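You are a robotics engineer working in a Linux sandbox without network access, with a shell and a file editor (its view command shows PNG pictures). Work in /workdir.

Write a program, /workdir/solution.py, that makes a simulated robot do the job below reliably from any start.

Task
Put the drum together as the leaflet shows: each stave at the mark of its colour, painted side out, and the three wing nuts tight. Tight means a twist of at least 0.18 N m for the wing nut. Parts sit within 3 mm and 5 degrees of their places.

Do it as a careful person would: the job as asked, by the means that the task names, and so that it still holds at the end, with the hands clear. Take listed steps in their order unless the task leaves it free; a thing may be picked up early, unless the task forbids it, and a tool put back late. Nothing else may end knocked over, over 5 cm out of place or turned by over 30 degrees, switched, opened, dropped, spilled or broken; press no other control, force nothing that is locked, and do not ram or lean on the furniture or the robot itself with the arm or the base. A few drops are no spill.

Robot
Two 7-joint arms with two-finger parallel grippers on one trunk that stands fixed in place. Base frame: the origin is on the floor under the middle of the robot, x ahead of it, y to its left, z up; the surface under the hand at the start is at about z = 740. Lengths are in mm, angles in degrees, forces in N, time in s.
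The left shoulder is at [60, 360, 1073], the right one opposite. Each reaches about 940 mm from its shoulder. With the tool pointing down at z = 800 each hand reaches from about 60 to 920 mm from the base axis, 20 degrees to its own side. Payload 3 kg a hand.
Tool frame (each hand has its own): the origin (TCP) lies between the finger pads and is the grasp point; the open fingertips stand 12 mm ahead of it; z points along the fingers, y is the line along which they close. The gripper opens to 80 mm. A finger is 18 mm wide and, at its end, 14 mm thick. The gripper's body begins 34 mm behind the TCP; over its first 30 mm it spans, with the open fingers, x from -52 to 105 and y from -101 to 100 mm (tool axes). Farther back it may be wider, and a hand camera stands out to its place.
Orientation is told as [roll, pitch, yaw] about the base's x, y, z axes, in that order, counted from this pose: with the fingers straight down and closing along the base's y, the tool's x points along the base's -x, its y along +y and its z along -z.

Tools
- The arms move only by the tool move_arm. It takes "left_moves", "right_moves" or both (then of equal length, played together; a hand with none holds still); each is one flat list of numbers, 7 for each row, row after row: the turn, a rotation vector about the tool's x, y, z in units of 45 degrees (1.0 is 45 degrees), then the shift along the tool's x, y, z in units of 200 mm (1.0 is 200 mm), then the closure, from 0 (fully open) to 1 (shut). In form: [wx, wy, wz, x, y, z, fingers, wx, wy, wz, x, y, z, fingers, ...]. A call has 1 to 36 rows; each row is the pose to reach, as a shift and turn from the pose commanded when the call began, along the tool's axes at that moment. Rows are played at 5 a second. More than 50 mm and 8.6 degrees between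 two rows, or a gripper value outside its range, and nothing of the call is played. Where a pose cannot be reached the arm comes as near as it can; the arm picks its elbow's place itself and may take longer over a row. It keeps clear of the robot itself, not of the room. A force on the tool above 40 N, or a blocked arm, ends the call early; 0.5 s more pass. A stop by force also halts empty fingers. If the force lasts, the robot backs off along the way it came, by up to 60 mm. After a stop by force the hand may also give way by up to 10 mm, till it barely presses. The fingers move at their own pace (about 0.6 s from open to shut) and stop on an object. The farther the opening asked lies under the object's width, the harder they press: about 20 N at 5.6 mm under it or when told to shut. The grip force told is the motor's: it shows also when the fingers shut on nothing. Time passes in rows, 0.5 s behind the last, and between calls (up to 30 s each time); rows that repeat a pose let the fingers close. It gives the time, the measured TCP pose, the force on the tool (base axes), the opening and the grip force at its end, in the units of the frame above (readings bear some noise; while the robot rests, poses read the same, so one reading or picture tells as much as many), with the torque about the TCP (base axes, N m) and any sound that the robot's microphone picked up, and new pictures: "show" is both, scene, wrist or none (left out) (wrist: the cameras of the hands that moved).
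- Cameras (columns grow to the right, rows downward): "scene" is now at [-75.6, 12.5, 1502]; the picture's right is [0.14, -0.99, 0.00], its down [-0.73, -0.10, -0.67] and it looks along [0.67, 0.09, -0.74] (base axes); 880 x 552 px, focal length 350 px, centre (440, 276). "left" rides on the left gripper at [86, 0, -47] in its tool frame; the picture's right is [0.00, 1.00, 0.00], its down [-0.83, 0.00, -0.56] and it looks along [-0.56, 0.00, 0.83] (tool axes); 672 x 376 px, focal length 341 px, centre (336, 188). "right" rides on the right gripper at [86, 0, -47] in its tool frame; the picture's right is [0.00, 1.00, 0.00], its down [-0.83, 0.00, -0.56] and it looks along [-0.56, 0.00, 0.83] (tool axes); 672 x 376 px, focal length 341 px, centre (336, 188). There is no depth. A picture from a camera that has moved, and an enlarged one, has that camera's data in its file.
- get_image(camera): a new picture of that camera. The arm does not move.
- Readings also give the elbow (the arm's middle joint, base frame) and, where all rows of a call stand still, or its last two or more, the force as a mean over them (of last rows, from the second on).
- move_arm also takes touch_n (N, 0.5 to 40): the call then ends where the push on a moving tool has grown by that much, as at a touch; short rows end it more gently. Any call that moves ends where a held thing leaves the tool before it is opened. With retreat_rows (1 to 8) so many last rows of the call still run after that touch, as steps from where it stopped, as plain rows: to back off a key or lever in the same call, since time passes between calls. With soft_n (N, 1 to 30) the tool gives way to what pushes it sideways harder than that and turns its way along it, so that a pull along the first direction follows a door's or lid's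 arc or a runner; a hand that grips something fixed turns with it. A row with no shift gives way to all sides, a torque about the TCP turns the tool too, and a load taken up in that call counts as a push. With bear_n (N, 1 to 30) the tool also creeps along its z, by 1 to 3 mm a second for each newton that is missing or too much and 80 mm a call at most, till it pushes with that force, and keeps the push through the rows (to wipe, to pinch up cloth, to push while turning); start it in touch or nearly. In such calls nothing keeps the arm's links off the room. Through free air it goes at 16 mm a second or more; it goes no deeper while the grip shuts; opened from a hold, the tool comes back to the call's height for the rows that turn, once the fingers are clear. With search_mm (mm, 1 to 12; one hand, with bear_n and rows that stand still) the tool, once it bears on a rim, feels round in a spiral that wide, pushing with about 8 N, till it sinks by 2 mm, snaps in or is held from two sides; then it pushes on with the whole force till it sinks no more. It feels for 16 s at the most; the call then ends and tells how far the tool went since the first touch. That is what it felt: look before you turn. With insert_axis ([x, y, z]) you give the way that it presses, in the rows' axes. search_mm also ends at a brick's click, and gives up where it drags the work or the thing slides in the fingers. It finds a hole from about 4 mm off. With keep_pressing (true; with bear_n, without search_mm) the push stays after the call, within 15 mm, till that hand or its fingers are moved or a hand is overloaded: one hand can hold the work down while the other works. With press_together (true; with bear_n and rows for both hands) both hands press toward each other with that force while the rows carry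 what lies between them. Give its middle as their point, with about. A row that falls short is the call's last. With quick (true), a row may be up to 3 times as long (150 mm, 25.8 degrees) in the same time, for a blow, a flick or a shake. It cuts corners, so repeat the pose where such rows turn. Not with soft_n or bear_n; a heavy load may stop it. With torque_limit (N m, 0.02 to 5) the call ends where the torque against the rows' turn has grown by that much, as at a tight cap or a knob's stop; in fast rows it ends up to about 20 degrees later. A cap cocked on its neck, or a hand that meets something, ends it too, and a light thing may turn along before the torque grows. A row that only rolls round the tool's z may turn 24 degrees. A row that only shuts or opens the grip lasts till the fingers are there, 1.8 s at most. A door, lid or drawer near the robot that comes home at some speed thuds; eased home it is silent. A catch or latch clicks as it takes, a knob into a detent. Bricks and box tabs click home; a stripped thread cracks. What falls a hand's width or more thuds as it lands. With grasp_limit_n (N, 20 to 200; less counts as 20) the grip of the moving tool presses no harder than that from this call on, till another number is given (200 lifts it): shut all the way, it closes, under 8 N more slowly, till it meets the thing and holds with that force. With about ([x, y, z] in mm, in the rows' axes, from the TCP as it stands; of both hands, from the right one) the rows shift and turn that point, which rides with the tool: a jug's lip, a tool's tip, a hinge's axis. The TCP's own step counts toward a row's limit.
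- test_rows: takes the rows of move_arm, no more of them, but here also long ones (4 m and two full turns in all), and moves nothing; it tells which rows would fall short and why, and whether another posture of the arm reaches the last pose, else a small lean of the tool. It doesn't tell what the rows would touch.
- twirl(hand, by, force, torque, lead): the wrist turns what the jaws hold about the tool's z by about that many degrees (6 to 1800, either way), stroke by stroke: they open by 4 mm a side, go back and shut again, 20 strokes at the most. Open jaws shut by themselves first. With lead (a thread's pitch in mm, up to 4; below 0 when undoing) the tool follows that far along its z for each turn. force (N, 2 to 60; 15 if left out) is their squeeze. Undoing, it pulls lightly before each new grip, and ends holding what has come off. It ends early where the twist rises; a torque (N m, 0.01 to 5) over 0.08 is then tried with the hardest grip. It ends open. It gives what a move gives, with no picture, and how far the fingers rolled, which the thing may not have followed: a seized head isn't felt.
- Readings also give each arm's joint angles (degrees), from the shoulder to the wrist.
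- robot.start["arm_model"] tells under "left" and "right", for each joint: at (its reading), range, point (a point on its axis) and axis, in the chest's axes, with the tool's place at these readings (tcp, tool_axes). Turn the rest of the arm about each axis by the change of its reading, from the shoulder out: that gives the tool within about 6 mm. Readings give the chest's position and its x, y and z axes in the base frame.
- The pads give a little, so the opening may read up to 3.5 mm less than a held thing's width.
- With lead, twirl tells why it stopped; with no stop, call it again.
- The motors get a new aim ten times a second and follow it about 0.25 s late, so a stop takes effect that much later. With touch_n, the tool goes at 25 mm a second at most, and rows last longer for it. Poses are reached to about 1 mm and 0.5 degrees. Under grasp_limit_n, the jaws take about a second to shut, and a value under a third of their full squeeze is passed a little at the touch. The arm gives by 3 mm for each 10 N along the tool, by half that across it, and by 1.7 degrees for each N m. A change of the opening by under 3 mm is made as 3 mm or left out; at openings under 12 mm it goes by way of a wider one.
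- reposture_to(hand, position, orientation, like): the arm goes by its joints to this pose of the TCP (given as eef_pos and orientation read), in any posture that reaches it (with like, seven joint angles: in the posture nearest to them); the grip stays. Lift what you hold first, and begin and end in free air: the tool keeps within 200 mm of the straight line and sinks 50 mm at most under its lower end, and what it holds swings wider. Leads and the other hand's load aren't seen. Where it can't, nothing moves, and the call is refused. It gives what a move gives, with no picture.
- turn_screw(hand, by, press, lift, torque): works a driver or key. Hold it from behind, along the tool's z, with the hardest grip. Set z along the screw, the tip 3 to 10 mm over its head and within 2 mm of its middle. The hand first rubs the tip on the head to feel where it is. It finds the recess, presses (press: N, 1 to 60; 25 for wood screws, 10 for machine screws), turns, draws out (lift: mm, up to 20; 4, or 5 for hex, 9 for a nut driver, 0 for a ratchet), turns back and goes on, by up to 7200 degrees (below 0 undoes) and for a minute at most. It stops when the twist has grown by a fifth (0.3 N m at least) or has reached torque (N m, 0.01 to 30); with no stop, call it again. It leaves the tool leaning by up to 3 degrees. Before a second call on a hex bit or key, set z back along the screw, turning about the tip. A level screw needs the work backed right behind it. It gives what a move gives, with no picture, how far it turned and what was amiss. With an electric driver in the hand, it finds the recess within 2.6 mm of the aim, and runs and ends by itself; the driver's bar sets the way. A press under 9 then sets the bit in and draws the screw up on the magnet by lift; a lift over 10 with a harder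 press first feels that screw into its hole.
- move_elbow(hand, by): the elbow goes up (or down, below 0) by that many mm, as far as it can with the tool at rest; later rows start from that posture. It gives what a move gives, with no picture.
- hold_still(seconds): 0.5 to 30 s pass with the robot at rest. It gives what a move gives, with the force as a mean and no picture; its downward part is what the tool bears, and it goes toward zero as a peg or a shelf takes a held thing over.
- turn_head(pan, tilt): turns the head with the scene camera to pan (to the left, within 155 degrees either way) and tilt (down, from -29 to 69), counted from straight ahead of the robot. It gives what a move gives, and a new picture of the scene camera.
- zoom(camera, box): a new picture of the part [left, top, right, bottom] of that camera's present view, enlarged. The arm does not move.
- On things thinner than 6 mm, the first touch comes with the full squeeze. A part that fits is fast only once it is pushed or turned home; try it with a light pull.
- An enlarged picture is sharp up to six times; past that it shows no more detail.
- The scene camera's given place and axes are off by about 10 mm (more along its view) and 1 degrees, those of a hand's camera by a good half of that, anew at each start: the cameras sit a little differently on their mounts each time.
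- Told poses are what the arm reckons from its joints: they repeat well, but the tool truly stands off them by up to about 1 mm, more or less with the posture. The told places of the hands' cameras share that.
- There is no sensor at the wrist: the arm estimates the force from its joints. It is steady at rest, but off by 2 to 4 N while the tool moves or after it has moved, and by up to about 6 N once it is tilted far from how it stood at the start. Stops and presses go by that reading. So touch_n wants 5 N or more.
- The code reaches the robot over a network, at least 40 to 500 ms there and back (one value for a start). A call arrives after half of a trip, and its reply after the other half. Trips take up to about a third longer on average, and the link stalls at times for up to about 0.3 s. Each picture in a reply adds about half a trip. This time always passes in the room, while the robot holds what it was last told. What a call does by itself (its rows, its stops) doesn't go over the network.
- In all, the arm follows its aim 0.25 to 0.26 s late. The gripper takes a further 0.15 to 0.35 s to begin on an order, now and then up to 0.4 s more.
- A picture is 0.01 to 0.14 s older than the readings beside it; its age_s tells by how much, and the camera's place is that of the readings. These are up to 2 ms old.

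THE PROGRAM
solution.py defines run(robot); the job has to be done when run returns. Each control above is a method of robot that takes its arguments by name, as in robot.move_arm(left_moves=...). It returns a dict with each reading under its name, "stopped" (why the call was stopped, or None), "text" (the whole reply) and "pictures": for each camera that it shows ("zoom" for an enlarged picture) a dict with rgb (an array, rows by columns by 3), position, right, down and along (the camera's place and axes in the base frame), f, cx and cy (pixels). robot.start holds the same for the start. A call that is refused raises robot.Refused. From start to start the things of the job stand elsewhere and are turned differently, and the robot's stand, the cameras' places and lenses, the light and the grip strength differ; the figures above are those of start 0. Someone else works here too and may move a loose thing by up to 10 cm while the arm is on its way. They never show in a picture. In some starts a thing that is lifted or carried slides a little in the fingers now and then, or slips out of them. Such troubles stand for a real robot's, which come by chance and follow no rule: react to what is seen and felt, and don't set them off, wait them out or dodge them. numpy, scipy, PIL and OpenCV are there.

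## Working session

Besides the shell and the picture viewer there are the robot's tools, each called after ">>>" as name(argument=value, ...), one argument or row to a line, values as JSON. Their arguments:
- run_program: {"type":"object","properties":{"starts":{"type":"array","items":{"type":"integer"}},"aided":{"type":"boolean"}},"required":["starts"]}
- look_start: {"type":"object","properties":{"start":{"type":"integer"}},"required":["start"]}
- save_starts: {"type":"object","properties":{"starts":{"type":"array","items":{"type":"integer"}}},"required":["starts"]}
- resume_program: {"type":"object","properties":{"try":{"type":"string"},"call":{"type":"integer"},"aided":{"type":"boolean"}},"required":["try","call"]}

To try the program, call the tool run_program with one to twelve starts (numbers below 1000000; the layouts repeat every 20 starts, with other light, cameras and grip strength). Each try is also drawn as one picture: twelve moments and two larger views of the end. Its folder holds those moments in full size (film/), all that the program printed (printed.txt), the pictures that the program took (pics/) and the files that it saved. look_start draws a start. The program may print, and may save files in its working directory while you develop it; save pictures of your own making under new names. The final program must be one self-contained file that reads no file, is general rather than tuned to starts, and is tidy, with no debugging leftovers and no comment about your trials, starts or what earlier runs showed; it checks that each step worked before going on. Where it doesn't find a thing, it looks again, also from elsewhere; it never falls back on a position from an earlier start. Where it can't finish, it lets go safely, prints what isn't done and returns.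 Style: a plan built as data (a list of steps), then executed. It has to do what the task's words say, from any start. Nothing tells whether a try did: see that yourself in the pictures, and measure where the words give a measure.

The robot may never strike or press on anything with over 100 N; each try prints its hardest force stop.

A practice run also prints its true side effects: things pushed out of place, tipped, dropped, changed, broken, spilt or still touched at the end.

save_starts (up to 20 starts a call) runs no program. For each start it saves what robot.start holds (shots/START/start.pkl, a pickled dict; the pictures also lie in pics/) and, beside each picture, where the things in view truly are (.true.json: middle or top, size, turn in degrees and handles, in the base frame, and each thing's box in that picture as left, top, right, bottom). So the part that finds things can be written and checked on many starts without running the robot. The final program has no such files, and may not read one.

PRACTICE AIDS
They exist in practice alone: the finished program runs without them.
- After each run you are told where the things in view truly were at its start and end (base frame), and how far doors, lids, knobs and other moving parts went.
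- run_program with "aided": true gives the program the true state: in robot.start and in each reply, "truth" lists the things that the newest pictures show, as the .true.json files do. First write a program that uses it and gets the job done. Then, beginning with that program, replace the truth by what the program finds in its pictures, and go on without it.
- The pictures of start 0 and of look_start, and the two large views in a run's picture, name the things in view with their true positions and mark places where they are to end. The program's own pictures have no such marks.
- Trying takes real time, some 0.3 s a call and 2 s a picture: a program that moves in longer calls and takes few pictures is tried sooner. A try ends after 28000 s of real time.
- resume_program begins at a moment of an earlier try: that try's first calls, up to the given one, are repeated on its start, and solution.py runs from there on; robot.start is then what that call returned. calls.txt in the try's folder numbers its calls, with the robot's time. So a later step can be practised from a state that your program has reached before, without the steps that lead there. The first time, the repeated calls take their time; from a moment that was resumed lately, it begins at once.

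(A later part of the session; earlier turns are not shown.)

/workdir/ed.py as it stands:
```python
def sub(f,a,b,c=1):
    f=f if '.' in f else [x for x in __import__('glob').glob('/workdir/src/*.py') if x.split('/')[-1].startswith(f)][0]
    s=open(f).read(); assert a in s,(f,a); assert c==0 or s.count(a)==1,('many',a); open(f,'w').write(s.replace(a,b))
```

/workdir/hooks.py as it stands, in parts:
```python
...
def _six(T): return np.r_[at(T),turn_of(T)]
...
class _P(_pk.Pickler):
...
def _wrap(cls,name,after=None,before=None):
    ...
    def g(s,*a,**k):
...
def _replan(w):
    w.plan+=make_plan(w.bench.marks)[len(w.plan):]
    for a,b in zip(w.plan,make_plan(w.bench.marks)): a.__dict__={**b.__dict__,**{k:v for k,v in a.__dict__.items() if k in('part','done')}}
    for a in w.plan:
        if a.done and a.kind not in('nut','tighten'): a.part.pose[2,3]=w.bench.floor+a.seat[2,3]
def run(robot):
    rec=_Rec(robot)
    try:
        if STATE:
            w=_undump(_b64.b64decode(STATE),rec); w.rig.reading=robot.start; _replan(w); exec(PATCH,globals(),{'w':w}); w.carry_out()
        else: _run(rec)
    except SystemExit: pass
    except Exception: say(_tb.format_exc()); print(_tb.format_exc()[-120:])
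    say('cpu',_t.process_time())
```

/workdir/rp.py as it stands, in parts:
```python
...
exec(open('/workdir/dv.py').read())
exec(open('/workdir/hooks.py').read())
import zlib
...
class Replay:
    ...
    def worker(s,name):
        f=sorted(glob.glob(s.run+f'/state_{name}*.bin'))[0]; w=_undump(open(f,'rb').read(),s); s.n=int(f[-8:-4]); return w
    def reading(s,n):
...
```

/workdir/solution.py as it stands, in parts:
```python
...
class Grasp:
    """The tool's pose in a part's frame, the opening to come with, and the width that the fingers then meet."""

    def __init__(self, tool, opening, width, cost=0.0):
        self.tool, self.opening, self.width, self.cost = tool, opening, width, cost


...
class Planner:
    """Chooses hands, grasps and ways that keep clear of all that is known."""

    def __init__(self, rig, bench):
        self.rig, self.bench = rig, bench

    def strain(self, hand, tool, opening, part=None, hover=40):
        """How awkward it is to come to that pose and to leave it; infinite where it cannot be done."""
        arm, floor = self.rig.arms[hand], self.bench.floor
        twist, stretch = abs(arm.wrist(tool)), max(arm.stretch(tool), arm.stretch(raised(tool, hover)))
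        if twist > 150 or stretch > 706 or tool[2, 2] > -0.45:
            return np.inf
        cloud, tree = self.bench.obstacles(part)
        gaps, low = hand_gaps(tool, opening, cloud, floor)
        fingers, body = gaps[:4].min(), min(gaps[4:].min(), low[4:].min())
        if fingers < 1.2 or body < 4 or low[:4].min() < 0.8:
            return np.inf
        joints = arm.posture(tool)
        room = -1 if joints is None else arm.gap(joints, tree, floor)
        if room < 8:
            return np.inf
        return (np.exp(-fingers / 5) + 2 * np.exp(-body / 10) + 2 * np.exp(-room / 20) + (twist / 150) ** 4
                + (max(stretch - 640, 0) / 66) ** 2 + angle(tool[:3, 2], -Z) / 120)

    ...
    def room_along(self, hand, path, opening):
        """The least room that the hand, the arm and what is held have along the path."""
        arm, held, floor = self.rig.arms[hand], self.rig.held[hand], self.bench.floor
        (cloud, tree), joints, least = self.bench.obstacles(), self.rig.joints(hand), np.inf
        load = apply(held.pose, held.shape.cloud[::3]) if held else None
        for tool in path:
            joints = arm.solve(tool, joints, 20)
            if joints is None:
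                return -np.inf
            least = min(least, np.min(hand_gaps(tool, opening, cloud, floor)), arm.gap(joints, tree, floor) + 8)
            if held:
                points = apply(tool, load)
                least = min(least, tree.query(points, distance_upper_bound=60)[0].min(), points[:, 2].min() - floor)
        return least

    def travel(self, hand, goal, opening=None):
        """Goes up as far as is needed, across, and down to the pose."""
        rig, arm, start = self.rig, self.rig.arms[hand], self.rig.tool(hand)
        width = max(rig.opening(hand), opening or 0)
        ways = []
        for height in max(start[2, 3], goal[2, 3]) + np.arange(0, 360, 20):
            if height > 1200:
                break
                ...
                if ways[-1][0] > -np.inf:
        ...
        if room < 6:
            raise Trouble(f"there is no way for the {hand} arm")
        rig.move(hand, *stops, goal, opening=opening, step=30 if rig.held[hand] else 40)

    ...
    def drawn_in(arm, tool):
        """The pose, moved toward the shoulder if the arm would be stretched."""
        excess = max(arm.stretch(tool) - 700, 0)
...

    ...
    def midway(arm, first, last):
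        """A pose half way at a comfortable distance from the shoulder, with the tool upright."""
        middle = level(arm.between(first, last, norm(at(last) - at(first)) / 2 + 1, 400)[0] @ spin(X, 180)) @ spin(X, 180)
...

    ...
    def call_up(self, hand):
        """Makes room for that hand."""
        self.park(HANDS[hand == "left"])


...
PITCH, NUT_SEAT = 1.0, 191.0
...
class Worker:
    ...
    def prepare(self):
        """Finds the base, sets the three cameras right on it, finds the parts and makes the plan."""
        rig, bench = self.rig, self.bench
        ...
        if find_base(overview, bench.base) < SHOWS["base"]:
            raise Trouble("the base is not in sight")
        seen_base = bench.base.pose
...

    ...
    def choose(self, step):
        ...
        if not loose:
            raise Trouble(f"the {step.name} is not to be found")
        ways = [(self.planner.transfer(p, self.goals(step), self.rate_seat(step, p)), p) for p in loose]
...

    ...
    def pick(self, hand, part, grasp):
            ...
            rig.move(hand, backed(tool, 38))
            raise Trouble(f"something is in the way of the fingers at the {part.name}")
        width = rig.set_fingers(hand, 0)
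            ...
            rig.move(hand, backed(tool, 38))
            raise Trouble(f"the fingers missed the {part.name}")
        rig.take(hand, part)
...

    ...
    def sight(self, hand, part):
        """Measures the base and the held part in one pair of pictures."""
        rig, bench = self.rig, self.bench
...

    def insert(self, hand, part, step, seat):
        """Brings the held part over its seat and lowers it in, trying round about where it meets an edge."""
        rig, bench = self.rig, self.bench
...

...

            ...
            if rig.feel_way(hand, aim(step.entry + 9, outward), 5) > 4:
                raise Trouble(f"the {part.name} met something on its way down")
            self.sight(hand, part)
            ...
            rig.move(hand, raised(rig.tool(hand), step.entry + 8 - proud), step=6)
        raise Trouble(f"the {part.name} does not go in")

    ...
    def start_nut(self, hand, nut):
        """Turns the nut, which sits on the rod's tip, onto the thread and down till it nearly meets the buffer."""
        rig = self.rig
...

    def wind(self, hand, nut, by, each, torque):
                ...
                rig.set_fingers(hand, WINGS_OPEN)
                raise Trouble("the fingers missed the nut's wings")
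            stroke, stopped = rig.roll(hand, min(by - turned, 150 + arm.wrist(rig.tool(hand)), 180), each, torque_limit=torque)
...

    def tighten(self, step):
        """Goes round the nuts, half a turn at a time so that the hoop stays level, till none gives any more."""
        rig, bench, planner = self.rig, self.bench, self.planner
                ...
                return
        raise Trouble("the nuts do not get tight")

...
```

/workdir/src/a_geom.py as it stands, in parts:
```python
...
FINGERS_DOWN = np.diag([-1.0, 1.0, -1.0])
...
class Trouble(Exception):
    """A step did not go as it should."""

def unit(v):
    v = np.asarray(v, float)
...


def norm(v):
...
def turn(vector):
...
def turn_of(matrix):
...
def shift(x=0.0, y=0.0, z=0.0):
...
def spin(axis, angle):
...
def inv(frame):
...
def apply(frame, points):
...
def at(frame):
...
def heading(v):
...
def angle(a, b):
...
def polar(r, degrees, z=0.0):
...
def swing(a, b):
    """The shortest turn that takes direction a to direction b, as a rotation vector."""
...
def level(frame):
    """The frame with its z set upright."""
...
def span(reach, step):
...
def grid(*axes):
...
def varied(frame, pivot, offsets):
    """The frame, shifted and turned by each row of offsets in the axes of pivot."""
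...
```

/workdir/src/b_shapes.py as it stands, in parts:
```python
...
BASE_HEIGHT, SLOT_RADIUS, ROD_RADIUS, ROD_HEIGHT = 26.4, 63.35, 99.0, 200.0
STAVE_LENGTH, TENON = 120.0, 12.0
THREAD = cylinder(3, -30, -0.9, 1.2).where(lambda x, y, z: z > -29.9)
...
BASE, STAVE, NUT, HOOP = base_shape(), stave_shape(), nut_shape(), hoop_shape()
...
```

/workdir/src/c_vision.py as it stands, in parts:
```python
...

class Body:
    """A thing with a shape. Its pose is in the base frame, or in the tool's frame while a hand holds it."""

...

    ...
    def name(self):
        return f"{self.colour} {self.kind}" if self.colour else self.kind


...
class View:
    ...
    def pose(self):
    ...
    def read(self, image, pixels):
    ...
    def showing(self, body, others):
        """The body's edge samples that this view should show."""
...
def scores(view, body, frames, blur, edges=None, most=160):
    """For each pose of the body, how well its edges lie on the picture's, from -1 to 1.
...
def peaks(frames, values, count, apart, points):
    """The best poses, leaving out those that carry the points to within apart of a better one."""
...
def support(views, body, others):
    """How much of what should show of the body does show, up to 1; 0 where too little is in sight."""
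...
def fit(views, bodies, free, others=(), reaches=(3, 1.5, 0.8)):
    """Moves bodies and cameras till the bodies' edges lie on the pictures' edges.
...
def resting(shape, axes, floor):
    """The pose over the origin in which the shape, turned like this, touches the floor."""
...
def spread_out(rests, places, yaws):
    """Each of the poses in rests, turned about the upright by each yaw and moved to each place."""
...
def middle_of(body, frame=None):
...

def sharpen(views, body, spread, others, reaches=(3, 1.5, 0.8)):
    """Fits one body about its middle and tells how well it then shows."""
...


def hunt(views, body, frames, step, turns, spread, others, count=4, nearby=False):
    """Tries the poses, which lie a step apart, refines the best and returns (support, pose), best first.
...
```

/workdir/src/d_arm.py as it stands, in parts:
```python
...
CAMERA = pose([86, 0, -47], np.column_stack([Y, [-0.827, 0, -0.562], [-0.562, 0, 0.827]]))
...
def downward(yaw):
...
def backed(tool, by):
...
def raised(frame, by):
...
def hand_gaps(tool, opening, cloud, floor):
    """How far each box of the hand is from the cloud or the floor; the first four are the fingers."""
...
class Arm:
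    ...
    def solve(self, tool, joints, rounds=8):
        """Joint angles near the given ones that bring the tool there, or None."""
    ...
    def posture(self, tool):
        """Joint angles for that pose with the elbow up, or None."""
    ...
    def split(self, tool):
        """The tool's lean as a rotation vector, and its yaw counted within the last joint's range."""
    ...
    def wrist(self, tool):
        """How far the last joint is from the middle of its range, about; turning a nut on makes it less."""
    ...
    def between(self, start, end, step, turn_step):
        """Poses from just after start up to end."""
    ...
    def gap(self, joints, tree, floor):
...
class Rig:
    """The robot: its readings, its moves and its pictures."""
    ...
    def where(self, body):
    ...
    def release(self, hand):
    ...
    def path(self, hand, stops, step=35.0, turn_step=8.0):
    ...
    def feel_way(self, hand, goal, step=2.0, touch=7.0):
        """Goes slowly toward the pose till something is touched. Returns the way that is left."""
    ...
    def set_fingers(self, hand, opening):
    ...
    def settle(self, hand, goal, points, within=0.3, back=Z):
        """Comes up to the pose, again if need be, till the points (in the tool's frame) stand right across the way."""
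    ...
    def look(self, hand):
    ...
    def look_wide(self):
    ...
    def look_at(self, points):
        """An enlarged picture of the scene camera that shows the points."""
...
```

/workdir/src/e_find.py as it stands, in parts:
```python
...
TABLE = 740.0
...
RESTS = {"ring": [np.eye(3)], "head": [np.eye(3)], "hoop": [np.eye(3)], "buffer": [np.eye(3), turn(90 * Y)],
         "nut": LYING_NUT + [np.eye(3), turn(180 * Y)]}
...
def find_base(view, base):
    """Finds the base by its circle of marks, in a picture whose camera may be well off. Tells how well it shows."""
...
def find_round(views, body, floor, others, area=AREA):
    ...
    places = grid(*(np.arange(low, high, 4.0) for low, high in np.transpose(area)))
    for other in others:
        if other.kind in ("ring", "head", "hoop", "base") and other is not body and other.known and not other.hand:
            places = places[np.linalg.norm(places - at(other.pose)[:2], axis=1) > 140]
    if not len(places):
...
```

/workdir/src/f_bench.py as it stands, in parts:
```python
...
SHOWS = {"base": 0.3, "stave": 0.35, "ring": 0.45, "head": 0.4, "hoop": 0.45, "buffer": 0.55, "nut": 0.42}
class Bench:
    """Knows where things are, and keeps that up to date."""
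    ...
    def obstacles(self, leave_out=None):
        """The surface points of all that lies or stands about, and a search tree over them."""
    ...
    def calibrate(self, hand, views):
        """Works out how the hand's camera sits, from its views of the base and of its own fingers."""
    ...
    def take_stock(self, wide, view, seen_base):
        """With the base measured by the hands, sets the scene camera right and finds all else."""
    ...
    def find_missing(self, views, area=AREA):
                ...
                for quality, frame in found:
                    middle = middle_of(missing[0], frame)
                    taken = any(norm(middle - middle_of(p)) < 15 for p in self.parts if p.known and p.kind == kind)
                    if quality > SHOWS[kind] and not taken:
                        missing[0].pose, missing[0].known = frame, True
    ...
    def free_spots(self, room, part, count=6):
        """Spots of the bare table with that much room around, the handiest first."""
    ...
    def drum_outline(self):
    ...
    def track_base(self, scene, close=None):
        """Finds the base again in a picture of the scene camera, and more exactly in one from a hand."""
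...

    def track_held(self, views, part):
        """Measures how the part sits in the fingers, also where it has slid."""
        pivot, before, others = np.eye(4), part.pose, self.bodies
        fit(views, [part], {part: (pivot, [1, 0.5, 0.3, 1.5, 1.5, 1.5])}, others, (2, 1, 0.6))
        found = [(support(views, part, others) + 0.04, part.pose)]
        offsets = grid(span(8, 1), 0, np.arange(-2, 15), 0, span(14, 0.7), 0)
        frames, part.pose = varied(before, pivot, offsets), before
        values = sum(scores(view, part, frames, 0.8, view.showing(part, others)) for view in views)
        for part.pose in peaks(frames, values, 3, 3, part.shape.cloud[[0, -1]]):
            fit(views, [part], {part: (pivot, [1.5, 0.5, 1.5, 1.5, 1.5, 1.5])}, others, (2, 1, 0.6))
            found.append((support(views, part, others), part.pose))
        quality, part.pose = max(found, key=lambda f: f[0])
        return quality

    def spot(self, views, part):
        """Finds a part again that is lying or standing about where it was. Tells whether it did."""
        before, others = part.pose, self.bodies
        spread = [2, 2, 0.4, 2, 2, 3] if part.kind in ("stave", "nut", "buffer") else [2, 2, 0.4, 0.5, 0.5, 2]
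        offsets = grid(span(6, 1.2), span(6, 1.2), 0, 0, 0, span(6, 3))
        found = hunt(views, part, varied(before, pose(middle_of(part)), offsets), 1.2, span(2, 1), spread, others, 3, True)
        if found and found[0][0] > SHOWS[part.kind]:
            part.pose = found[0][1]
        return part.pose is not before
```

View /workdir/v/a.png

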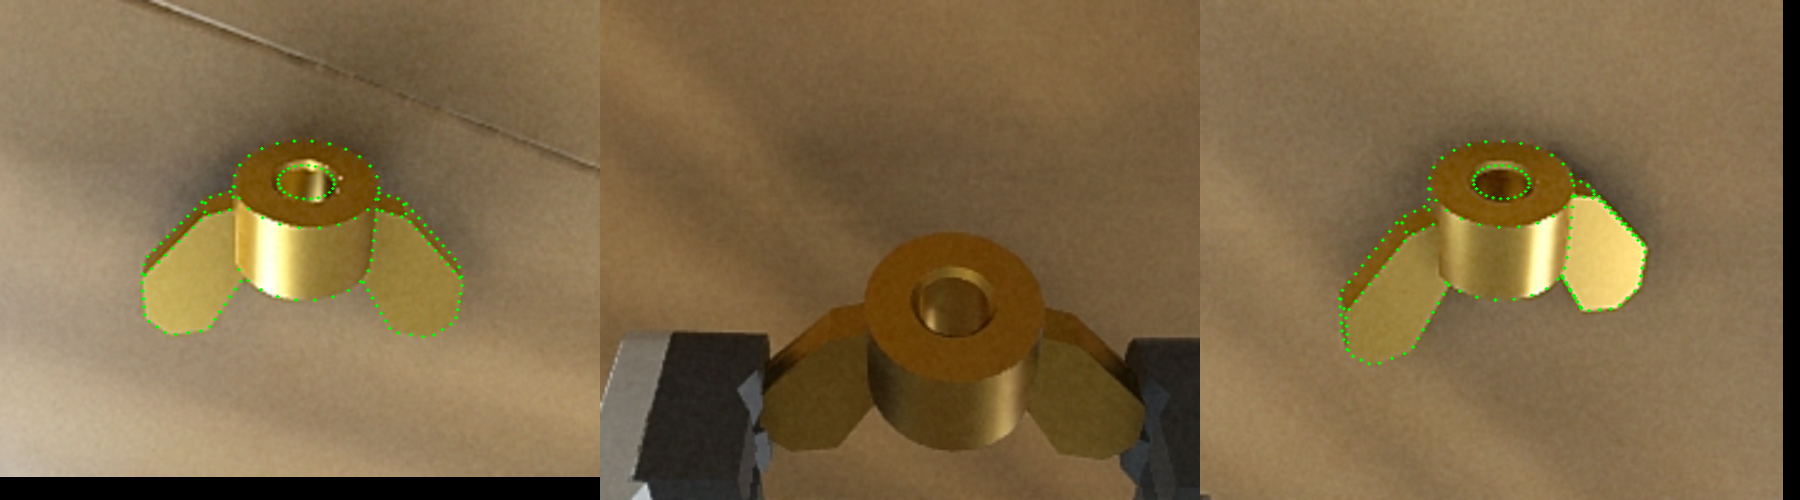

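```bash
cd /workdir; cp -r src src_v1; cat > src/g_moves.py <<'EOF'
# ---------------------------------------------------------------- grasps and routes

WING_HEIGHT, WING_SPAN, WINGS_OPEN = 19.0, 39.3, 54.0


class Grasp:
    """The tool's pose in a part's frame, the opening to come with, and the width that the fingers then meet.

    In a flush one the fingertips go down till they touch what the part lies on.
    """

    def __init__(self, tool, opening, width, cost=0.0, flush=False):
        self.tool, self.opening, self.width, self.cost, self.flush = tool, opening, width, cost, flush


def upright_grasps(point, yaws, leans, opening, width, cost=0.0):
    """Grasps along the part's z with the TCP at the point, leaning about the line of closing."""
    return [Grasp(pose(point, downward(yaw) @ turn(lean * Y)), opening, width, cost + abs(lean) / 90)
            for yaw in yaws for lean in leans]


def wall_grasps(radius, height, opening, width, bearings):
    return [g for b in bearings for g in upright_grasps(polar(radius, b, height), (b - 90, b + 90), [0], opening, width)]


def low_grasps(part, point, yaws, leans, floor, opening, width, cost=0.0, flush=False):
    """Grasps that close level through the point, with the fingers as far down as the floor lets them."""
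    out = []
    for yaw, lean in itertools.product(yaws, leans):
        axes = downward(yaw) @ turn(lean * Y)
        tool = pose(apply(part.pose, point), axes) @ shift(x=3.3 * np.sign(round(axes[2, 0], 3)))
        lowest = tool[2, 3] + 12 * axes[2, 2] - 9 * abs(axes[2, 0])
        depth = max((floor + (1 if flush else 2) - lowest) / -axes[2, 2], 1.5)
        if depth < 9.5:
            out.append(Grasp(inv(part.pose) @ backed(tool, depth), opening, width, cost + abs(lean) / 150, flush))
    return out


def stave_grasps(stave, floor):
    """By the faces at its top end, or else across its width."""
    out = upright_grasps([0, 0, -4], (0, 180), (0, -12, 12, -26, 26, -40, 40), 26, 10.5)
    if abs(stave.pose[2, 2]) > 0.99:
        return out
    up = Y * np.sign(stave.pose[2, 1])
    for down, way, lean in itertools.product((88, 66, 44, 104, 22), (-1, 1), (0, -22, 22, -40, 40)):
        axes = np.column_stack([way * Z, np.cross(-up, way * Z), -up]) @ turn(lean * Y)
        tool = pose([0, 1.4, -down], axes)
        tips = apply(stave.pose @ tool, grid([-9, 9], [-46, 46], 12))[:, 2].min()
        depth = max((floor + 1 - tips) / max(-(stave.pose @ tool)[2, 2], 0.1), 3)
        if depth < 10.5:
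            out.append(Grasp(backed(tool, depth), 62, 46, abs(lean) / 60 + abs(down - 70) / 100, depth > 3))
    return out


def nut_grasps(nut, floor):
    """By the tips of its wings; the other way serves only to fetch it nearer."""
    leans = (0, -9, 9, -24, 24, -45, 45)
    if abs(nut.pose[2, 2]) > 0.7:
        yaws = heading(nut.pose[:, 1]) + np.array([90, 270])
        return low_grasps(nut, 17.5 * Z, yaws, leans, floor, WINGS_OPEN, WING_SPAN) \
            + low_grasps(nut, 6 * Z, yaws + 90, leans, floor, 34, 16.5, 1)
    yaws, roll = heading(nut.pose[:, 2]) + np.array([0, 180]), abs(nut.pose[2, 1])
    return low_grasps(nut, 17.5 * Z, yaws, leans[:3] if roll > 0.12 else leans, floor, WINGS_OPEN, WING_SPAN - 3 * roll, 0, True) \
        + low_grasps(nut, 10 * Z, yaws + 90, leans, floor, 42, 18, 1)


def buffer_grasps(buffer, floor):
    leans = (0, -12, 12, -26, 26, -45, 45)
    if abs(buffer.pose[2, 2]) > 0.7:
        return low_grasps(buffer, 6 * Z, span(180, 30)[1:], leans, floor, 34, 19)
    yaws = heading(buffer.pose[:, 2]) + np.array([0, 180])
    return low_grasps(buffer, 6 * Z, yaws, leans, floor, 36, 19) + low_grasps(buffer, 6 * Z, yaws + 90, leans, floor, 30, 11.5, 1)


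WALL_GRASPS = {
    "ring": wall_grasps(67.3, 21, 40, 21, span(180, 15)[1:]),
    "head": wall_grasps(73.4, 24, 20, 6.5, span(180, 15)[1:]),
    "hoop": wall_grasps(82.4, 19, 18, 5, [b + 120 * k for b in (30, 45, 60, 75, 90) for k in range(3)]),
}


class Planner:
    """Chooses hands, grasps and ways that keep clear of all that is known."""

    def __init__(self, rig, bench):
        self.rig, self.bench = rig, bench

    def strain(self, hand, tool, opening, part=None, hover=40):
        """How awkward it is to come to that pose and to leave it; infinite where it cannot be done."""
        arm, floor = self.rig.arms[hand], self.bench.floor
        twist, stretch = abs(arm.wrist(tool)), max(arm.stretch(tool), arm.stretch(raised(tool, min(hover, 40))))
        if twist > 152 or max(stretch, arm.stretch(raised(tool, hover))) > 706 or tool[2, 2] > -0.45:
            return np.inf
        cloud, tree = self.bench.obstacles(part)
        gaps, low = hand_gaps(tool, opening, cloud, floor)
        fingers, body = gaps[:4].min(), min(gaps[4:].min(), low[4:].min())
        if fingers < 0.7 or body < 4 or low[:4].min() < 0.3:
            return np.inf
        joints = arm.posture(tool)
        room = -1 if joints is None else arm.gap(joints, tree, floor)
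        if room < 8:
            return np.inf
        return (np.exp(-fingers / 5) + 2 * np.exp(-body / 10) + 2 * np.exp(-room / 20) + (twist / 150) ** 4
                + (max(stretch - 640, 0) / 66) ** 2 + angle(tool[:3, 2], -Z) / 120)

    def grasps(self, part):
        if part.kind in WALL_GRASPS:
            return WALL_GRASPS[part.kind]
        lowest = apply(part.pose, part.shape.cloud)[:, 2].min()
        floor = self.bench.floor if lowest < self.bench.floor + 3 else lowest
        return {"stave": stave_grasps, "nut": nut_grasps, "buffer": buffer_grasps}[part.kind](part, floor)

    def picks(self, part):
        """The ways to take the part, as (cost, hand, grasp), the easiest first."""
        picks = [(grasp.cost + self.strain(hand, part.pose @ grasp.tool, grasp.opening, part), hand, grasp)
                 for grasp in self.grasps(part) for hand in HANDS]
        return sorted((p for p in picks if p[0] < np.inf), key=lambda p: p[0])

    def room_along(self, hand, path, opening):
        """The least room that the hand, the arm and what is held have along the path."""
        arm, held, floor = self.rig.arms[hand], self.rig.held[hand], self.bench.floor
        (cloud, tree), joints, least = self.bench.obstacles(), self.rig.joints(hand), np.inf
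        load = apply(held.pose, held.shape.cloud[::3]) if held else None
        for tool in path:
            joints = arm.solve(tool, joints, 20)
            if joints is None:
                return -np.inf
            least = min(least, np.min(hand_gaps(tool, opening, cloud, floor)), arm.gap(joints, tree, floor) + 8)
            if held:
                points = apply(tool, load)
                least = min(least, tree.query(points, distance_upper_bound=60)[0].min(), points[:, 2].min() - floor)
        return least

    def travel(self, hand, goal, opening=None):
        """Goes up as far as is needed, across, and down to the pose."""
        rig, arm, start = self.rig, self.rig.arms[hand], self.rig.tool(hand)
        width = max(rig.opening(hand), opening or 0)
        ways = []
        for height in max(start[2, 3], goal[2, 3]) + np.arange(0, 360, 20):
            if ways and height > 1200:
                break
            first, last = (self.drawn_in(arm, raised(frame, height - frame[2, 3])) for frame in (start, goal))
            for stops in [first, last], [first, self.midway(arm, first, last), last]:
                across = [first] + [f for a, b in zip(stops, stops[1:]) for f in arm.between(a, b, 20, 8)]
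                ways.append((self.room_along(hand, across, width), stops))
                if ways[-1][0] > -np.inf:
                    break
            if ways[-1][0] > 20:
                break
        room, stops = max(ways, key=lambda w: w[0])
        if room < 6:
            raise Trouble(f"there is no way for the {hand} arm")
        rig.move(hand, *stops, goal, opening=opening, step=30 if rig.held[hand] else 40)

    @staticmethod
    def drawn_in(arm, tool):
        """The pose, moved toward the shoulder if the arm would be stretched."""
        excess = max(arm.stretch(tool) - 700, 0)
        return pose(1.2 * excess * unit((arm.points[0] - at(tool)) * [1, 1, 0])) @ tool

    @staticmethod
    def midway(arm, first, last):
        """A pose half way at a comfortable distance from the shoulder, with the tool upright."""
        middle = level(arm.between(first, last, norm(at(last) - at(first)) / 2 + 1, 400)[0] @ spin(X, 180)) @ spin(X, 180)
        way = (at(middle) - arm.points[0]) * [1, 1, 0]
        return pose(unit(way) * (np.clip(norm(way), 480, 620) - norm(way))) @ middle

    def parking(self, hand):
        return pose([380, 600 * self.rig.arms[hand].side, 1100], downward(0))

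    def parked(self, hand):
        return norm(at(self.parking(hand)) - at(self.rig.tool(hand))) < 20

    def park(self, hand):
        if not self.parked(hand):
            self.travel(hand, self.parking(hand))

    def call_up(self, hand):
        """Makes room for that hand."""
        self.park(other(hand))


class Move:
    """One carry: a hand takes the part with a grasp and brings it to the goal, a pose of the part.

    It ends in the seat or on the table. With a second grasp, the other hand takes the part over on the way.
    """

    def __init__(self, cost, part, hand, grasp, goal, seats, second=None):
        self.cost, self.part, self.hand, self.grasp = cost, part, hand, grasp
        self.goal, self.seats, self.second = goal, seats, second


def cheapest(moves):
    return min((m for m in moves if m and m.cost < np.inf), key=lambda m: m.cost, default=None)


class Router:
    """Finds how a part gets to its seat: straight, from hand to hand, or by way of the table."""

    def __init__(self, planner):
        self.planner, self.rig, self.bench = planner, planner.rig, planner.bench

    def first_move(self, step, parts):
        for stops in range(3):
            move = cheapest([self.route(step, part, stops) for part in parts])
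            if move:
                return move
        raise Trouble(f"the {step.name} cannot be taken where it is")

    def route(self, step, part, stops):
        picks = self.planner.picks(part)
        if not stops:
            return self.straight(step, part, picks) or self.passed_on(step, part, picks)
        before = part.pose
        for move in itertools.islice(self.stagings(part, picks), 16):
            part.pose = self.settled(part, move.goal)
            onward = self.route(step, part, stops - 1)
            part.pose = before
            if onward and onward.cost < 4:
                return move
        return None

    def seating(self, step, part, hand, grasp, known):
        """The (cost, goal) of the easiest way to set the part in with that grasp."""
        best = (np.inf, None)
        for turned in step.turns:
            goal = self.bench.base.pose @ step.seat @ spin(Z, turned)
            if step.kind == "buffer" and grasp.tool[2, 2] > 0:
                goal = goal @ shift(z=12) @ spin(X, 180)
            tool = raised(goal @ grasp.tool, step.short)
            if angle(tool[:3, 2], -Z) > step.lean or (step.kind == "nut" and grasp.opening != WINGS_OPEN):
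                continue
            key = hand, (np.round(tool[:3], 2) + 0.0).tobytes()
            if key not in known:
                known[key] = self.planner.strain(hand, tool, grasp.width + 8, part, step.above)
                if step.kind == "nut":
                    known[key] += abs(self.rig.arms[hand].wrist(tool) - 115) / 20
            best = min(best, (known[key], goal), key=lambda b: b[0])
        return best

    def straight(self, step, part, picks):
        best, known = None, {}
        for cost, hand, grasp in picks:
            if best and cost > best.cost - 0.2:
                break
            more, goal = self.seating(step, part, hand, grasp, known)
            best = cheapest([best, Move(cost + more, part, hand, grasp, goal, True)])
        return best

    def passed_on(self, step, part, picks):
        """For a stave that is taken across its width, well below its top and with the camera toward its tenon."""
        moves, known = [], {}
        for cost, hand, grasp in picks:
            if step.kind == "stave" and grasp.tool[2, 3] < -75 and grasp.tool[2, 0] < -0.9:
                meeting = self.meeting(hand, grasp.tool)
                for second in stave_grasps(part, self.bench.floor)[:14]:
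                    more, goal = self.seating(step, part, other(hand), second, known)
                    more += self.planner.strain(other(hand), meeting @ second.tool, second.opening, part)
                    moves.append(Move(cost + second.cost + more - 0.5, part, hand, grasp, goal, True, second))
        return cheapest(moves)

    def meeting(self, giver, tool):
        """The stave's pose for the handing over: aslant, with its top toward the hand that takes it."""
        side = self.rig.arms[other(giver)].side
        along = unit([0, side, 1])
        face = unit([0, -side, 1]) * -np.sign(tool[1, 2])
        return pose([470, 30 * side, self.bench.floor + 340], np.column_stack([np.cross(face, along), face, along]))

    def attitudes(self, part, grasp):
        """How the part may be turned when it is put down, as (cost, axes)."""
        axes = part.pose[:3, :3]
        if part.kind == "stave":
            return [(0, turn(swing(axes[:, 1] * np.sign(axes[2, 1]), Z)) @ axes)]
        if part.kind in WALL_GRASPS or abs(axes[2, 2]) > 0.7:
            return [(0, turn(swing(axes[:, 2] * np.sign(axes[2, 2]), Z)) @ axes)]
        closing = (part.pose @ grasp.tool)[:3, 1]
        turned = [turn(closing * a) @ axes for a in (-90, -78, -64, 64, 78, 90)]
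        tilts = [min(angle(a[:, 2], Z), angle(a[:, 2], -Z) if part.kind == "buffer" else 180) for a in turned]
        return [(tilt / 30, a) for tilt, a in zip(tilts, turned) if tilt < 30] + [(4, axes)]

    def settled(self, part, goal):
        """How the part comes to rest when it is let go in that pose."""
        if part.kind == "stave" or abs(goal[2, 2]) < 0.7:
            return goal
        rest = resting(part.shape, turn(swing(goal[:3, 2] * np.sign(goal[2, 2]), Z)) @ goal[:3, :3], self.bench.floor)
        return pose(middle_of(part, goal) * [1, 1, 0]) @ rest

    def stagings(self, part, picks):
        """Moves to free spots of the table, the easiest for each spot first."""
        room = {"stave": 72, "ring": 85, "head": 92, "hoop": 112}.get(part.kind, 40)
        for spot in self.bench.free_spots(room, part):
            moves = []
            for cost, hand, grasp in picks[:14]:
                for more, axes in self.attitudes(part, grasp):
                    if not any(m.cost < cost + more - 1.5 for m in moves):
                        for goal in spread_out(resting(part.shape, axes, self.bench.floor), spot[None], span(180, 45)[1:]):
                            strain = self.planner.strain(hand, raised(goal @ grasp.tool, 1), grasp.opening, part)
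                            moves += [Move(cost + more + strain, part, hand, grasp, goal, False)] if strain < np.inf else []
            kept = []
            for move in sorted(moves, key=lambda m: m.cost):
                if len(kept) < 4 and all(norm(turn_of(inv(k.goal) @ move.goal)) > 40 for k in kept):
                    kept.append(move)
                    yield move


EOF
cat > src/h_work.py <<'EOF'
# ---------------------------------------------------------------- the work

SNUG, TIGHT = 0.45, 0.36
NUT_SEAT, NUT_START = 191.0, 196.0
ANY_WAY = span(180, 15)[1:]


class Step:
    """One line of the plan: an action of the worker's, and for a part its seat, a pose in the base's frame.

    entry is how far above the seat the part first meets what takes it, above how far it is held to be
    aimed, and short how far it may be let go. turns are the turns about its axis that leave it
    the same, and lean is how far the tool may lean meanwhile.
    """

    def __init__(self, action, kind, seat=None, entry=0.0, above=50.0, short=0.0, turns=(0,), lean=20.0, colour=None):
        self.action, self.kind, self.colour = action, kind, colour
        self.seat, self.entry, self.above, self.short, self.turns, self.lean = seat, entry, above, short, turns, lean
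        self.part, self.done = None, False

    @property
    def name(self):
        return f"{self.colour} {self.kind}" if self.colour else self.kind


def make_plan(marks):
    """The leaflet's steps, in its order. marks are the colours at the base's nine slots."""
    slots = [spin(Z, 20 + 40 * k - 90) @ shift(0, SLOT_RADIUS + 0.15, BASE_HEIGHT + STAVE_LENGTH) for k in range(9)]
    rods = [polar(ROD_RADIUS, 120 * k) for k in range(3)]
    return [
        *(Step("place", "stave", slot, entry=TENON, above=154, lean=42, colour=colour)
          for colour in ("red", "white", "blue") for slot, mark in zip(slots, marks) if mark == colour),
        Step("place", "ring", shift(z=140), entry=6.4, above=34, turns=ANY_WAY),
        Step("place", "head", shift(z=154), entry=7, above=34, turns=ANY_WAY),
        Step("place", "hoop", shift(z=163), entry=24, above=50, short=6, turns=(0, 120, 240)),
        *(Step("place", "buffer", pose(rod + 179 * Z), entry=21, above=46, turns=ANY_WAY, lean=28) for rod in rods),
        *(Step("place", "nut", pose(rod + NUT_START * Z), entry=4, above=30, turns=ANY_WAY, lean=3) for rod in rods),
        Step("tighten", "nuts"),
    ]


class Worker:
    def __init__(self, robot):
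        self.rig = Rig(robot)
        self.bench = Bench(self.rig)
        self.planner = Planner(self.rig, self.bench)
        self.router = Router(self.planner)
        self.plan = []

    # ---- looking

    def prepare(self):
        """Finds the base, sets the three cameras right on it, finds the parts and makes the plan."""
        rig, bench = self.rig, self.bench
        for hand in HANDS:
            start = rig.tool(hand)
            rig.move(hand, raised(start, max(1100 - start[2, 3], 0)), self.planner.parking(hand), step=45)
        wide, overview = rig.look_wide(), bench.overview()
        if find_base(overview, bench.base) < SHOWS["base"]:
            raise Trouble("the base is not in sight")
        seen_base = bench.base.pose
        bench.base.pose = level(raised(seen_base, TABLE - seen_base[2, 3]))
        for hand in "right", "left":
            self.planner.call_up(hand)
            target, views = at(bench.base.pose) + BASE_HEIGHT * Z, []
            for yaw, aside, opening in (-45, -90, 80), (-20, 110, 30), (45, 90, 55), (20, -110, 15):
                axes = downward(heading(target - rig.arms[hand].points[0]) + yaw)
                rig.move(hand, pose(target - axes @ apply(CAMERA, [aside, 0, 345]), axes), opening=opening)
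                views.append(rig.look(hand))
            bench.calibrate(hand, views)
        bench.take_stock(wide, overview, seen_base)
        self.plan = make_plan(bench.marks)

    def look_round(self, spot):
        """Pictures of a spot from two sides, by the nearer hand."""
        rig, views = self.rig, []
        hand = min(HANDS, key=lambda h: norm(rig.arms[h].points[0] - spot))
        self.planner.call_up(hand)
        for yaw in -65, 65:
            axes = downward(heading(spot - rig.arms[hand].points[0]) + yaw)
            tool = pose(spot - axes @ apply(CAMERA, (self.bench.floor + 350 - spot[2]) * Z), axes)
            self.planner.travel(hand, self.planner.drawn_in(rig.arms[hand], tool), 80)
            views.append(rig.look(hand))
        return views

    def survey(self):
        """Looks at all things anew, and seeks those that are not where they were."""
        bench = self.bench
        for hand in HANDS:
            self.planner.park(hand)
        view = bench.overview()
        bench.track_base(view)
        for spot in [middle_of(p) for p in bench.parts if not p.known][:1]:
            spot[2] = bench.floor + 30
            self.look_round(spot)
            self.look_round(at(bench.base.pose) + 30 * Z)
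        raise SystemExit

    def sight(self, hand, part):
        """Measures the base and the held part in one pair of pictures."""
        rig, bench = self.rig, self.bench
        load = apply(rig.where(part), part.shape.cloud)
        close, scene = rig.look(hand), rig.look_at(np.concatenate([bench.drum_outline(), load]))
        bench.track_base(scene, close)
        bench.track_held([close, scene], part)

    # ---- taking and leaving

    def pick(self, move):
        """Takes the part. Tells whether it was where the move was planned for."""
        rig, bench, planner = self.rig, self.bench, self.planner
        hand, part, planned = move.hand, move.part, move.part.pose
        planner.call_up(hand)
        planner.travel(hand, backed(planned @ move.grasp.tool, 38), move.grasp.opening)
        if not bench.relocate(rig.look(hand), part) or displacement(part, planned) > 7:
            return False
        grasp = min(planner.grasps(part), key=lambda g: np.abs((g.tool - move.grasp.tool)[:3] * [30, 30, 30, 1]).sum())
        tool = part.pose @ grasp.tool
        rig.move(hand, backed(tool, 26))
        if rig.feel_way(hand, tool, 4) > 2.5:
            rig.move(hand, backed(tool, 38))
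            raise Trouble(f"something is in the way of the fingers at the {part.name}")
        if grasp.flush:
            rig.feel_way(hand, raised(tool, -4), 1, 5)
        if abs(rig.set_fingers(hand, 0) - grasp.width) > 3:
            rig.set_fingers(hand, grasp.opening)
            rig.move(hand, backed(tool, 38))
            raise Trouble(f"the fingers missed the {part.name}")
        self.take(hand, part, grasp)
        rig.move(hand, raised(rig.tool(hand), 24), step=6)
        return True

    def take(self, hand, part, grasp):
        self.rig.take(hand, part)
        part.pose = shift(y=-(part.pose @ grasp.tool)[1, 3]) @ part.pose

    def let_go(self, hand, opening):
        self.rig.release(hand)
        self.rig.set_fingers(hand, opening)
        self.rig.move(hand, backed(self.rig.tool(hand), 38), step=12)

    def put_down(self, hand, part, goal, opening):
        rig = self.rig
        self.planner.travel(hand, raised(goal @ inv(part.pose), 25))
        self.bench.track_held([rig.look(hand)], part)
        rig.feel_way(hand, raised(goal @ inv(part.pose), 7), 4)
        rig.feel_way(hand, raised(goal @ inv(part.pose), -3), 1, 5)
        rig.move(hand, raised(rig.tool(hand), 1))
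        self.let_go(hand, opening)
        part.pose = self.router.settled(part, goal)

    def hand_over(self, giver, part, grasp):
        rig, bench, taker = self.rig, self.bench, other(giver)
        self.planner.travel(giver, self.router.meeting(giver, inv(part.pose)) @ inv(part.pose))
        bench.track_held([rig.look(giver)], part)
        rig.move(taker, backed(rig.where(part) @ grasp.tool, 150), backed(rig.where(part) @ grasp.tool, 38), opening=grasp.opening)
        bench.track_held([rig.look(taker)], part)
        tool = rig.where(part) @ grasp.tool
        if rig.feel_way(taker, tool, 4) > 3 or abs(rig.set_fingers(taker, 0) - grasp.width) > 3:
            rig.set_fingers(taker, grasp.opening)
            rig.move(taker, backed(tool, 150))
            raise Trouble(f"the {taker} hand missed the {part.name}")
        rig.release(giver)
        self.take(taker, part, grasp)
        rig.set_fingers(giver, 66)
        rig.move(giver, backed(rig.tool(giver), 120), step=15)
        self.planner.park(giver)

    # ---- the steps

    def insert(self, hand, part, step, seat):
        """Brings the held part over its seat and lowers it in, trying round about where it meets an edge."""
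        rig, bench = self.rig, self.bench
        outward = seat[:3, 1] * 6 if step.kind == "stave" else np.zeros(3)

        def aim(rise, aside=np.zeros(3)):
            return raised(bench.base.pose @ pose(aside) @ seat @ inv(part.pose), rise)

        self.planner.travel(hand, aim(step.above, outward))
        self.sight(hand, part)
        rig.move(hand, aim(step.above - 8, outward))
        points = part.shape.cloud[abs(part.shape.cloud[:, 2] - part.shape.cloud[:, 2].min()) < 1]
        for nudge in [(0, 0), (0, 0), *polar(0.9, [0, 180, 90, 270])[:, :2], *polar(1.7, span(180, 45)[1:])[:, :2]]:
            if rig.feel_way(hand, aim(step.entry + 9, outward), 5) > 4:
                raise Trouble(f"the {part.name} met something on its way down")
            self.sight(hand, part)
            aside = seat[:3, :2] @ nudge
            rig.settle(hand, aim(step.entry + 3, aside), apply(part.pose, points))
            rig.feel_way(hand, raised(rig.tool(hand), -7), 1)
            proud = (rig.tool(hand) - aim(0))[2, 3]
            if proud < step.entry - 2:
                rig.feel_way(hand, raised(rig.tool(hand), -proud - 4), 2, 9)
                proud = (rig.tool(hand) - aim(0))[2, 3]
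            if proud < min(step.short + 3, step.entry - 2):
                return
            rig.move(hand, raised(rig.tool(hand), step.entry + 8 - proud), step=6)
        raise Trouble(f"the {part.name} does not go in")

    def place(self, step):
        """Brings a part for the step one move nearer to its seat."""
        rig, bench = self.rig, self.bench
        loose = [p for p in bench.parts if p.name == step.name and p.known and not p.placed]
        if not loose:
            raise Trouble(f"the {step.name} is not to be found")
        move = self.router.first_move(step, loose)
        hand, part, grasp, seat = move.hand, move.part, move.grasp, inv(bench.base.pose) @ move.goal
        if not self.pick(move):
            return
        if not move.seats:
            return self.put_down(hand, part, move.goal, grasp.opening)
        if move.second:
            self.hand_over(hand, part, move.second)
            hand, grasp = other(hand), move.second
        self.insert(hand, part, step, seat)
        if step.kind == "nut":
            self.start_nut(hand, part)
        else:
            self.let_go(hand, grasp.width + 10)
            part.pose = bench.base.pose @ seat
        step.part, part.placed = part, True
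        if not bench.seated([rig.look(hand)], part):
            raise Trouble(f"the {part.name} does not sit right")
        step.done = True

    def start_nut(self, hand, nut):
        """Turns the nut, which sits on the rod's tip, onto the thread and down till it nearly meets the buffer."""
        rig = self.rig
        rig.roll(hand, 250, 12, bear_n=5)
        rig.release(hand).placed = True
        nut.pose = level(nut.pose)
        rig.set_fingers(hand, WINGS_OPEN)
        left = 360 * (nut.pose[2, 3] - self.bench.floor - NUT_SEAT - 0.7) / PITCH
        for _ in range(3):
            left -= self.wind(hand, nut, left, 12, SNUG)[0]
        rig.move(hand, backed(rig.tool(hand), 38), step=12)

    def wind(self, hand, nut, by, each, torque):
        """Turns the nut between the open fingers, stroke by stroke. Returns the turn and whether the torque ended it."""
        rig, arm = self.rig, self.rig.arms[hand]
        turned, stopped = 0, False
        while turned < by - 15 and not stopped:
            if arm.wrist(rig.tool(hand)) < -30:
                rig.roll(hand, -180, 20)
            rig.move(hand, pose(at(nut.pose) + WING_HEIGHT * Z, downward(arm.split(rig.tool(hand))[1])))
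            if abs(rig.set_fingers(hand, 0) - WING_SPAN) > 3:
                rig.set_fingers(hand, WINGS_OPEN)
                raise Trouble("the fingers missed the nut's wings")
            stroke, stopped = rig.roll(hand, min(by - turned, 150 + arm.wrist(rig.tool(hand)), 180), each, torque_limit=torque)
            nut.pose = raised(nut.pose, -PITCH * stroke / 360) @ spin(Z, -stroke)
            turned += stroke
            rig.set_fingers(hand, WINGS_OPEN)
        return turned, stopped

    def reach_nut(self, nut):
        """Brings the open fingers of the handier hand round the wings of a nut on its rod. Returns that hand."""
        rig, bench, planner = self.rig, self.bench, self.planner
        tools = [level(nut.pose) @ spin(Z, a) @ pose(WING_HEIGHT * Z, FINGERS_DOWN) for a in (0, 180)]
        _, hand, tool = min(((planner.strain(hand, tool, WINGS_OPEN, nut) + planner.parked(hand), hand, tool)
                             for hand in HANDS for tool in tools if rig.arms[hand].wrist(tool) > -30), key=lambda w: w[0])
        grasp = inv(nut.pose) @ tool
        planner.call_up(hand)
        planner.travel(hand, backed(tool, 38), WINGS_OPEN)
        close = rig.look(hand)
        bench.track_base(rig.look_at(bench.drum_outline()), close)
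        if not bench.seated([close], nut) or rig.feel_way(hand, nut.pose @ grasp, 4) > 3:
            raise Trouble("a nut does not sit right")
        return hand

    def tighten(self, step):
        """Goes round the nuts, half a turn at a time so that the hoop stays level, till none gives any more."""
        firm = 0
        for nut in [s.part for s in self.plan if s.kind == "nut"] * 10:
            hand = self.reach_nut(nut)
            turned, stopped = self.wind(hand, nut, 180, 3, TIGHT)
            self.rig.move(hand, backed(self.rig.tool(hand), 38), step=12)
            firm = firm + 1 if stopped and turned < 20 else 0
            if firm == 3:
                step.done = True
                return
        raise Trouble("the nuts do not get tight")

    def do(self, step):
        for _ in range(8):
            getattr(self, step.action)(step)
            if step.done:
                return
        raise Trouble(f"the {step.name} does not get to its place")

    def carry_out(self):
        for _ in range(12):
            try:
                for step in self.plan:
                    if not step.done:
                        self.do(step)
                for hand in HANDS:
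                    self.planner.park(hand)
                return
            except Trouble as trouble:
                print(trouble)
                self.survey()


def run(robot):
    worker = Worker(robot)
    worker.prepare()
    worker.carry_out()
EOF
python - <<'EOF'
from ed import sub
sub('a_','''def unit(v):''','''def other(hand):
    return HANDS[hand == "left"]


def unit(v):''')
sub('e_','''    for other in others:
        if other.kind in ("ring", "head", "hoop", "base") and other is not body and other.known and not other.hand:
            places = places[np.linalg.norm(places - at(other.pose)[:2], axis=1) > 140]''','''    for thing in others:
        if thing.kind in ("ring", "head", "hoop", "base") and thing is not body and thing.known and not thing.hand:
            places = places[np.linalg.norm(places - at(thing.pose)[:2], axis=1) > 140]''')
sub('b_','STAVE_LENGTH, TENON = 120.0, 12.0','STAVE_LENGTH, TENON, PITCH = 120.0, 12.0, 1.0')
sub('c_','''def sharpen(''','''def landmarks(body):
    """Points that tell the body's poses apart, but for turns that leave it the same."""
    middle, size = body.shape.cloud.mean(0), np.ptp(body.shape.cloud, axis=0)
    ways = np.diag(size) / 2
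    return middle + (ways[2:] * size[0] / size[2] if body.kind in ROUND else ways) * np.array([[[1]], [[-1]]])


def displacement(body, frame):
    """How far the body is from that pose, at the worst of its landmarks."""
    return float(np.linalg.norm(apply(body.pose, landmarks(body)) - apply(frame, landmarks(body)), axis=-1).max())


def sharpen(''')
sub('c_','''class Body:''','''ROUND = ("ring", "head", "buffer")


class Body:''')
sub('c_','''vision


ROUND''','''vision

ROUND''')
s=open('src/f_bench.py').read()
a=s.index("    def track_held(")
s=s[:a]+'''    def track_held(self, views, part):
        """Measures how the part sits in the fingers, also where it has slid."""
        pivot, before, others = np.eye(4), part.pose, self.bodies
        fit(views, [part], {part: (pivot, [0.7, 0.5, 0.3, 1.5, 1.5, 1.5])}, others, (2, 1, 0.6))
        found = [(support(views, part, others) + 0.09, part.pose)]
        offsets = grid(span(8, 1), 0, np.arange(-2, 15), 0, span(14, 0.7), 0)
        frames, part.pose = varied(before, pivot, offsets), before
        values = sum(scores(view, part, frames, 0.8, view.showing(part, others)) for view in views)
        for part.pose in peaks(frames, values, 3, 3, part.shape.cloud[[0, -1]]):
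            fit(views, [part], {part: (pivot, [1.5, 0.5, 1.5, 1.5, 1.5, 1.5])}, others, (2, 1, 0.6))
            found.append((support(views, part, others), part.pose))
        quality, part.pose = max(found, key=lambda f: f[0])
        return quality

    def spot(self, views, part, reach=7.2):
        """Finds a part again that lies or stands about where it did. Returns how well it shows, and its pose."""
        turns = [0] if part.kind in ROUND else span(6, 3)
        tilt = 2 if part.kind in ("stave", "nut") else 0.5
        offsets = grid(span(reach, 1.2), span(reach, 1.2), 0, 0, 0, turns)
        frames = varied(part.pose, pose(middle_of(part)), offsets)
        spread = [2, 2, 0.4, tilt, tilt, max(turns) / 2]
        return (hunt(views, part, frames, 1.2, np.divide(turns, 3), spread, self.bodies, 3, True) + [(0, part.pose)])[0]

    def relocate(self, view, part):
        """Finds a loose part in a hand's picture, where it was or nearby. Tells whether it did."""
        before, middle = part.pose, middle_of(part)
        found = [self.spot([view], part)]
        if part.kind in RESTS and found[0][0] < 0.68:
            finder = find_small if part.kind in ("buffer", "nut") else find_round
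            found += [f for f in finder([view], part, self.floor, self.bodies, middle[:2] + [[-130], [130]])
                      if f[0] > found[0][0] + 0.08 and not self.taken(part, f[1])]
        quality, part.pose = max(found, key=lambda f: f[0])
        part.known = quality > SHOWS[part.kind]
        if not part.known:
            part.pose = before
            raise Trouble(f"the {part.name} is not where it was")
        if angle(part.pose[:3, 2], Z) < 3 and part.kind != "stave":
            part.pose = level(part.pose)
        return True

    def taken(self, part, frame):
        """Whether another part of that kind is known to be there."""
        return any(norm(middle_of(part, frame) - middle_of(p)) < 11 for p in self.bodies if p is not part and p.kind == part.kind)

    def seated(self, views, part):
        """Whether the part shows in its seat."""
        quality, frame = self.spot(views, part, 4.8)
        good = quality > 0.8 * SHOWS[part.kind] and displacement(part, frame) < 4.5
        if good and part.kind == "nut":
            part.pose = pose(at(frame) * [1, 1, 0] + part.pose[2, 3] * Z, level(frame)[:3, :3])
        return good


'''
open('src/f_bench.py','w').write(s)
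sub('f_','''                    middle = middle_of(missing[0], frame)
                    taken = any(norm(middle - middle_of(p)) < 15 for p in self.parts if p.known and p.kind == kind)
                    if quality > SHOWS[kind] and not taken:''','''                    if quality > SHOWS[kind] and not self.taken(missing[0], frame):''')
s=open('hooks.py').read()
import re
s=re.sub(r"_wrap\(Worker,'choose'.*\n","_wrap(Router,'first_move',lambda s,r,p,*a:(r.part.name,_six(r.part.pose).round(),round(r.cost,2),r.hand,'grasp',_six(r.grasp.tool@spin(Y,180)).round(),'seat' if r.seats else ('stage',_six(r.goal).round().tolist()),'PASS' if r.second else ''))\n",s)
s=re.sub(r"_wrap\(Bench,'spot'.*\n","_wrap(Bench,'spot',lambda s,r,p,v,part,*a:(part.name,round(r[0],2),'at',at(r[1]),'moved',at(r[1])-at(p),turn_of(r[1]@inv(p))),lambda s,v,part,*a:part.pose)\n",s)
s=s.replace("w.rig.reading=robot.start; _replan(w);","w.rig.reading=robot.start; w.router=Router(w.planner); _replan(w);")
s=s.replace("w.plan+=make_plan(w.bench.marks)[len(w.plan):]","w.plan+=make_plan(w.bench.marks)[len(w.plan):]; w.router=Router(w.planner)")
open('hooks.py','w').write(s)
sub('rp.py',"s.n=int(f[-8:-4]); return w","s.n=int(f[-8:-4]); _replan(w); w.rig.reading=s.reading(s.n); return w")
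EOF
cat > t4.py <<'EOF'
from rp import *
R=Replay('027_start1'); w=R.worker('16'); b=w.bench
for n in [x for x in b.parts if x.kind=='nut' and not x.placed]:
    for st in w.plan[16:18]: w.router.first_move(st,[n])
    p0=n.pose
    for yaw in range(0,360,60):
        for xy,roll in ((720,-290),19),((900,-190),0):
            n.pose=pose([*xy,0])@resting(NUT,turn(yaw*Z)@turn(90*Y)@turn(roll*Z),b.floor)
            try: w.router.first_move(w.plan[16],[n])
            except Trouble: pass
    break
EOF
python t4.py | cut -c1-220
```

```text
  first_move nut [ 721. -286.  749.  -17.   88.   17.] 4.18 right grasp [ -4.  -0.  18.   0. -89.   0.] ('stage', [411.0, -83.0, 749.0, -52.0, 78.0, 52.0])  (13.2s)
  first_move nut [ 721. -286.  749.  -17.   88.   17.] 4.18 right grasp [ -4.  -0.  18.   0. -89.   0.] ('stage', [411.0, -83.0, 749.0, -52.0, 78.0, 52.0])  (13.5s)
  first_move nut [ 711. -290.  748.   15.   89.   15.] 3.34 right grasp [  -6.    2.   15. -107.   18.  125.] ('stage', [412.0, -72.0, 744.0, 14.0, 22.0, -26.0])  (1.8s)
!! TROUBLE the nut cannot be taken where it is
  first_move nut [ 715. -298.  748.  -34.   90.   61.] 4.16 right grasp [ -4.   1.  17. -15. -89. -15.] ('stage', [410.0, -83.0, 748.0, -34.0, 90.0, 61.0])  (11.4s)
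!! TROUBLE the nut cannot be taken where it is
  first_move nut [ 725. -298.  748.  -85.   70.  103.] 3.99 right grasp [  -6.    2.   15. -107.   18.  125.] ('stage', [413.0, -72.0, 744.0, 17.0, 20.0, -40.0])  (2.0s)
!! TROUBLE the nut cannot be taken where it is
  first_move nut [ 729. -290.  748.  117.  -20. -117.] 2.9 right grasp [  -6.    2.   15. -107.   18.  125.] ('stage', [412.0, -72.0, 744.0, 14.0, 22.0, -26.0])  (1.7s)
!! TROUBLE the nut cannot be taken where it is
  first_move nut [ 725. -282.  748.   94.   35.  -77.] 2.84 right grasp [  -6.    2.   15. -107.   18.  125.] ('stage', [412.0, -73.0, 744.0, 11.0, 24.0, -11.0])  (1.5s)
!! TROUBLE the nut cannot be taken where it is
  first_move nut [ 715. -282.  748.   58.   71.  -32.] 3.3 right grasp [  -6.    2.   15. -107.   18.  125.] ('stage', [413.0, -72.0, 744.0, 17.0, 20.0, -40.0])  (1.7s)
!! TROUBLE the nut cannot be taken where it is
```

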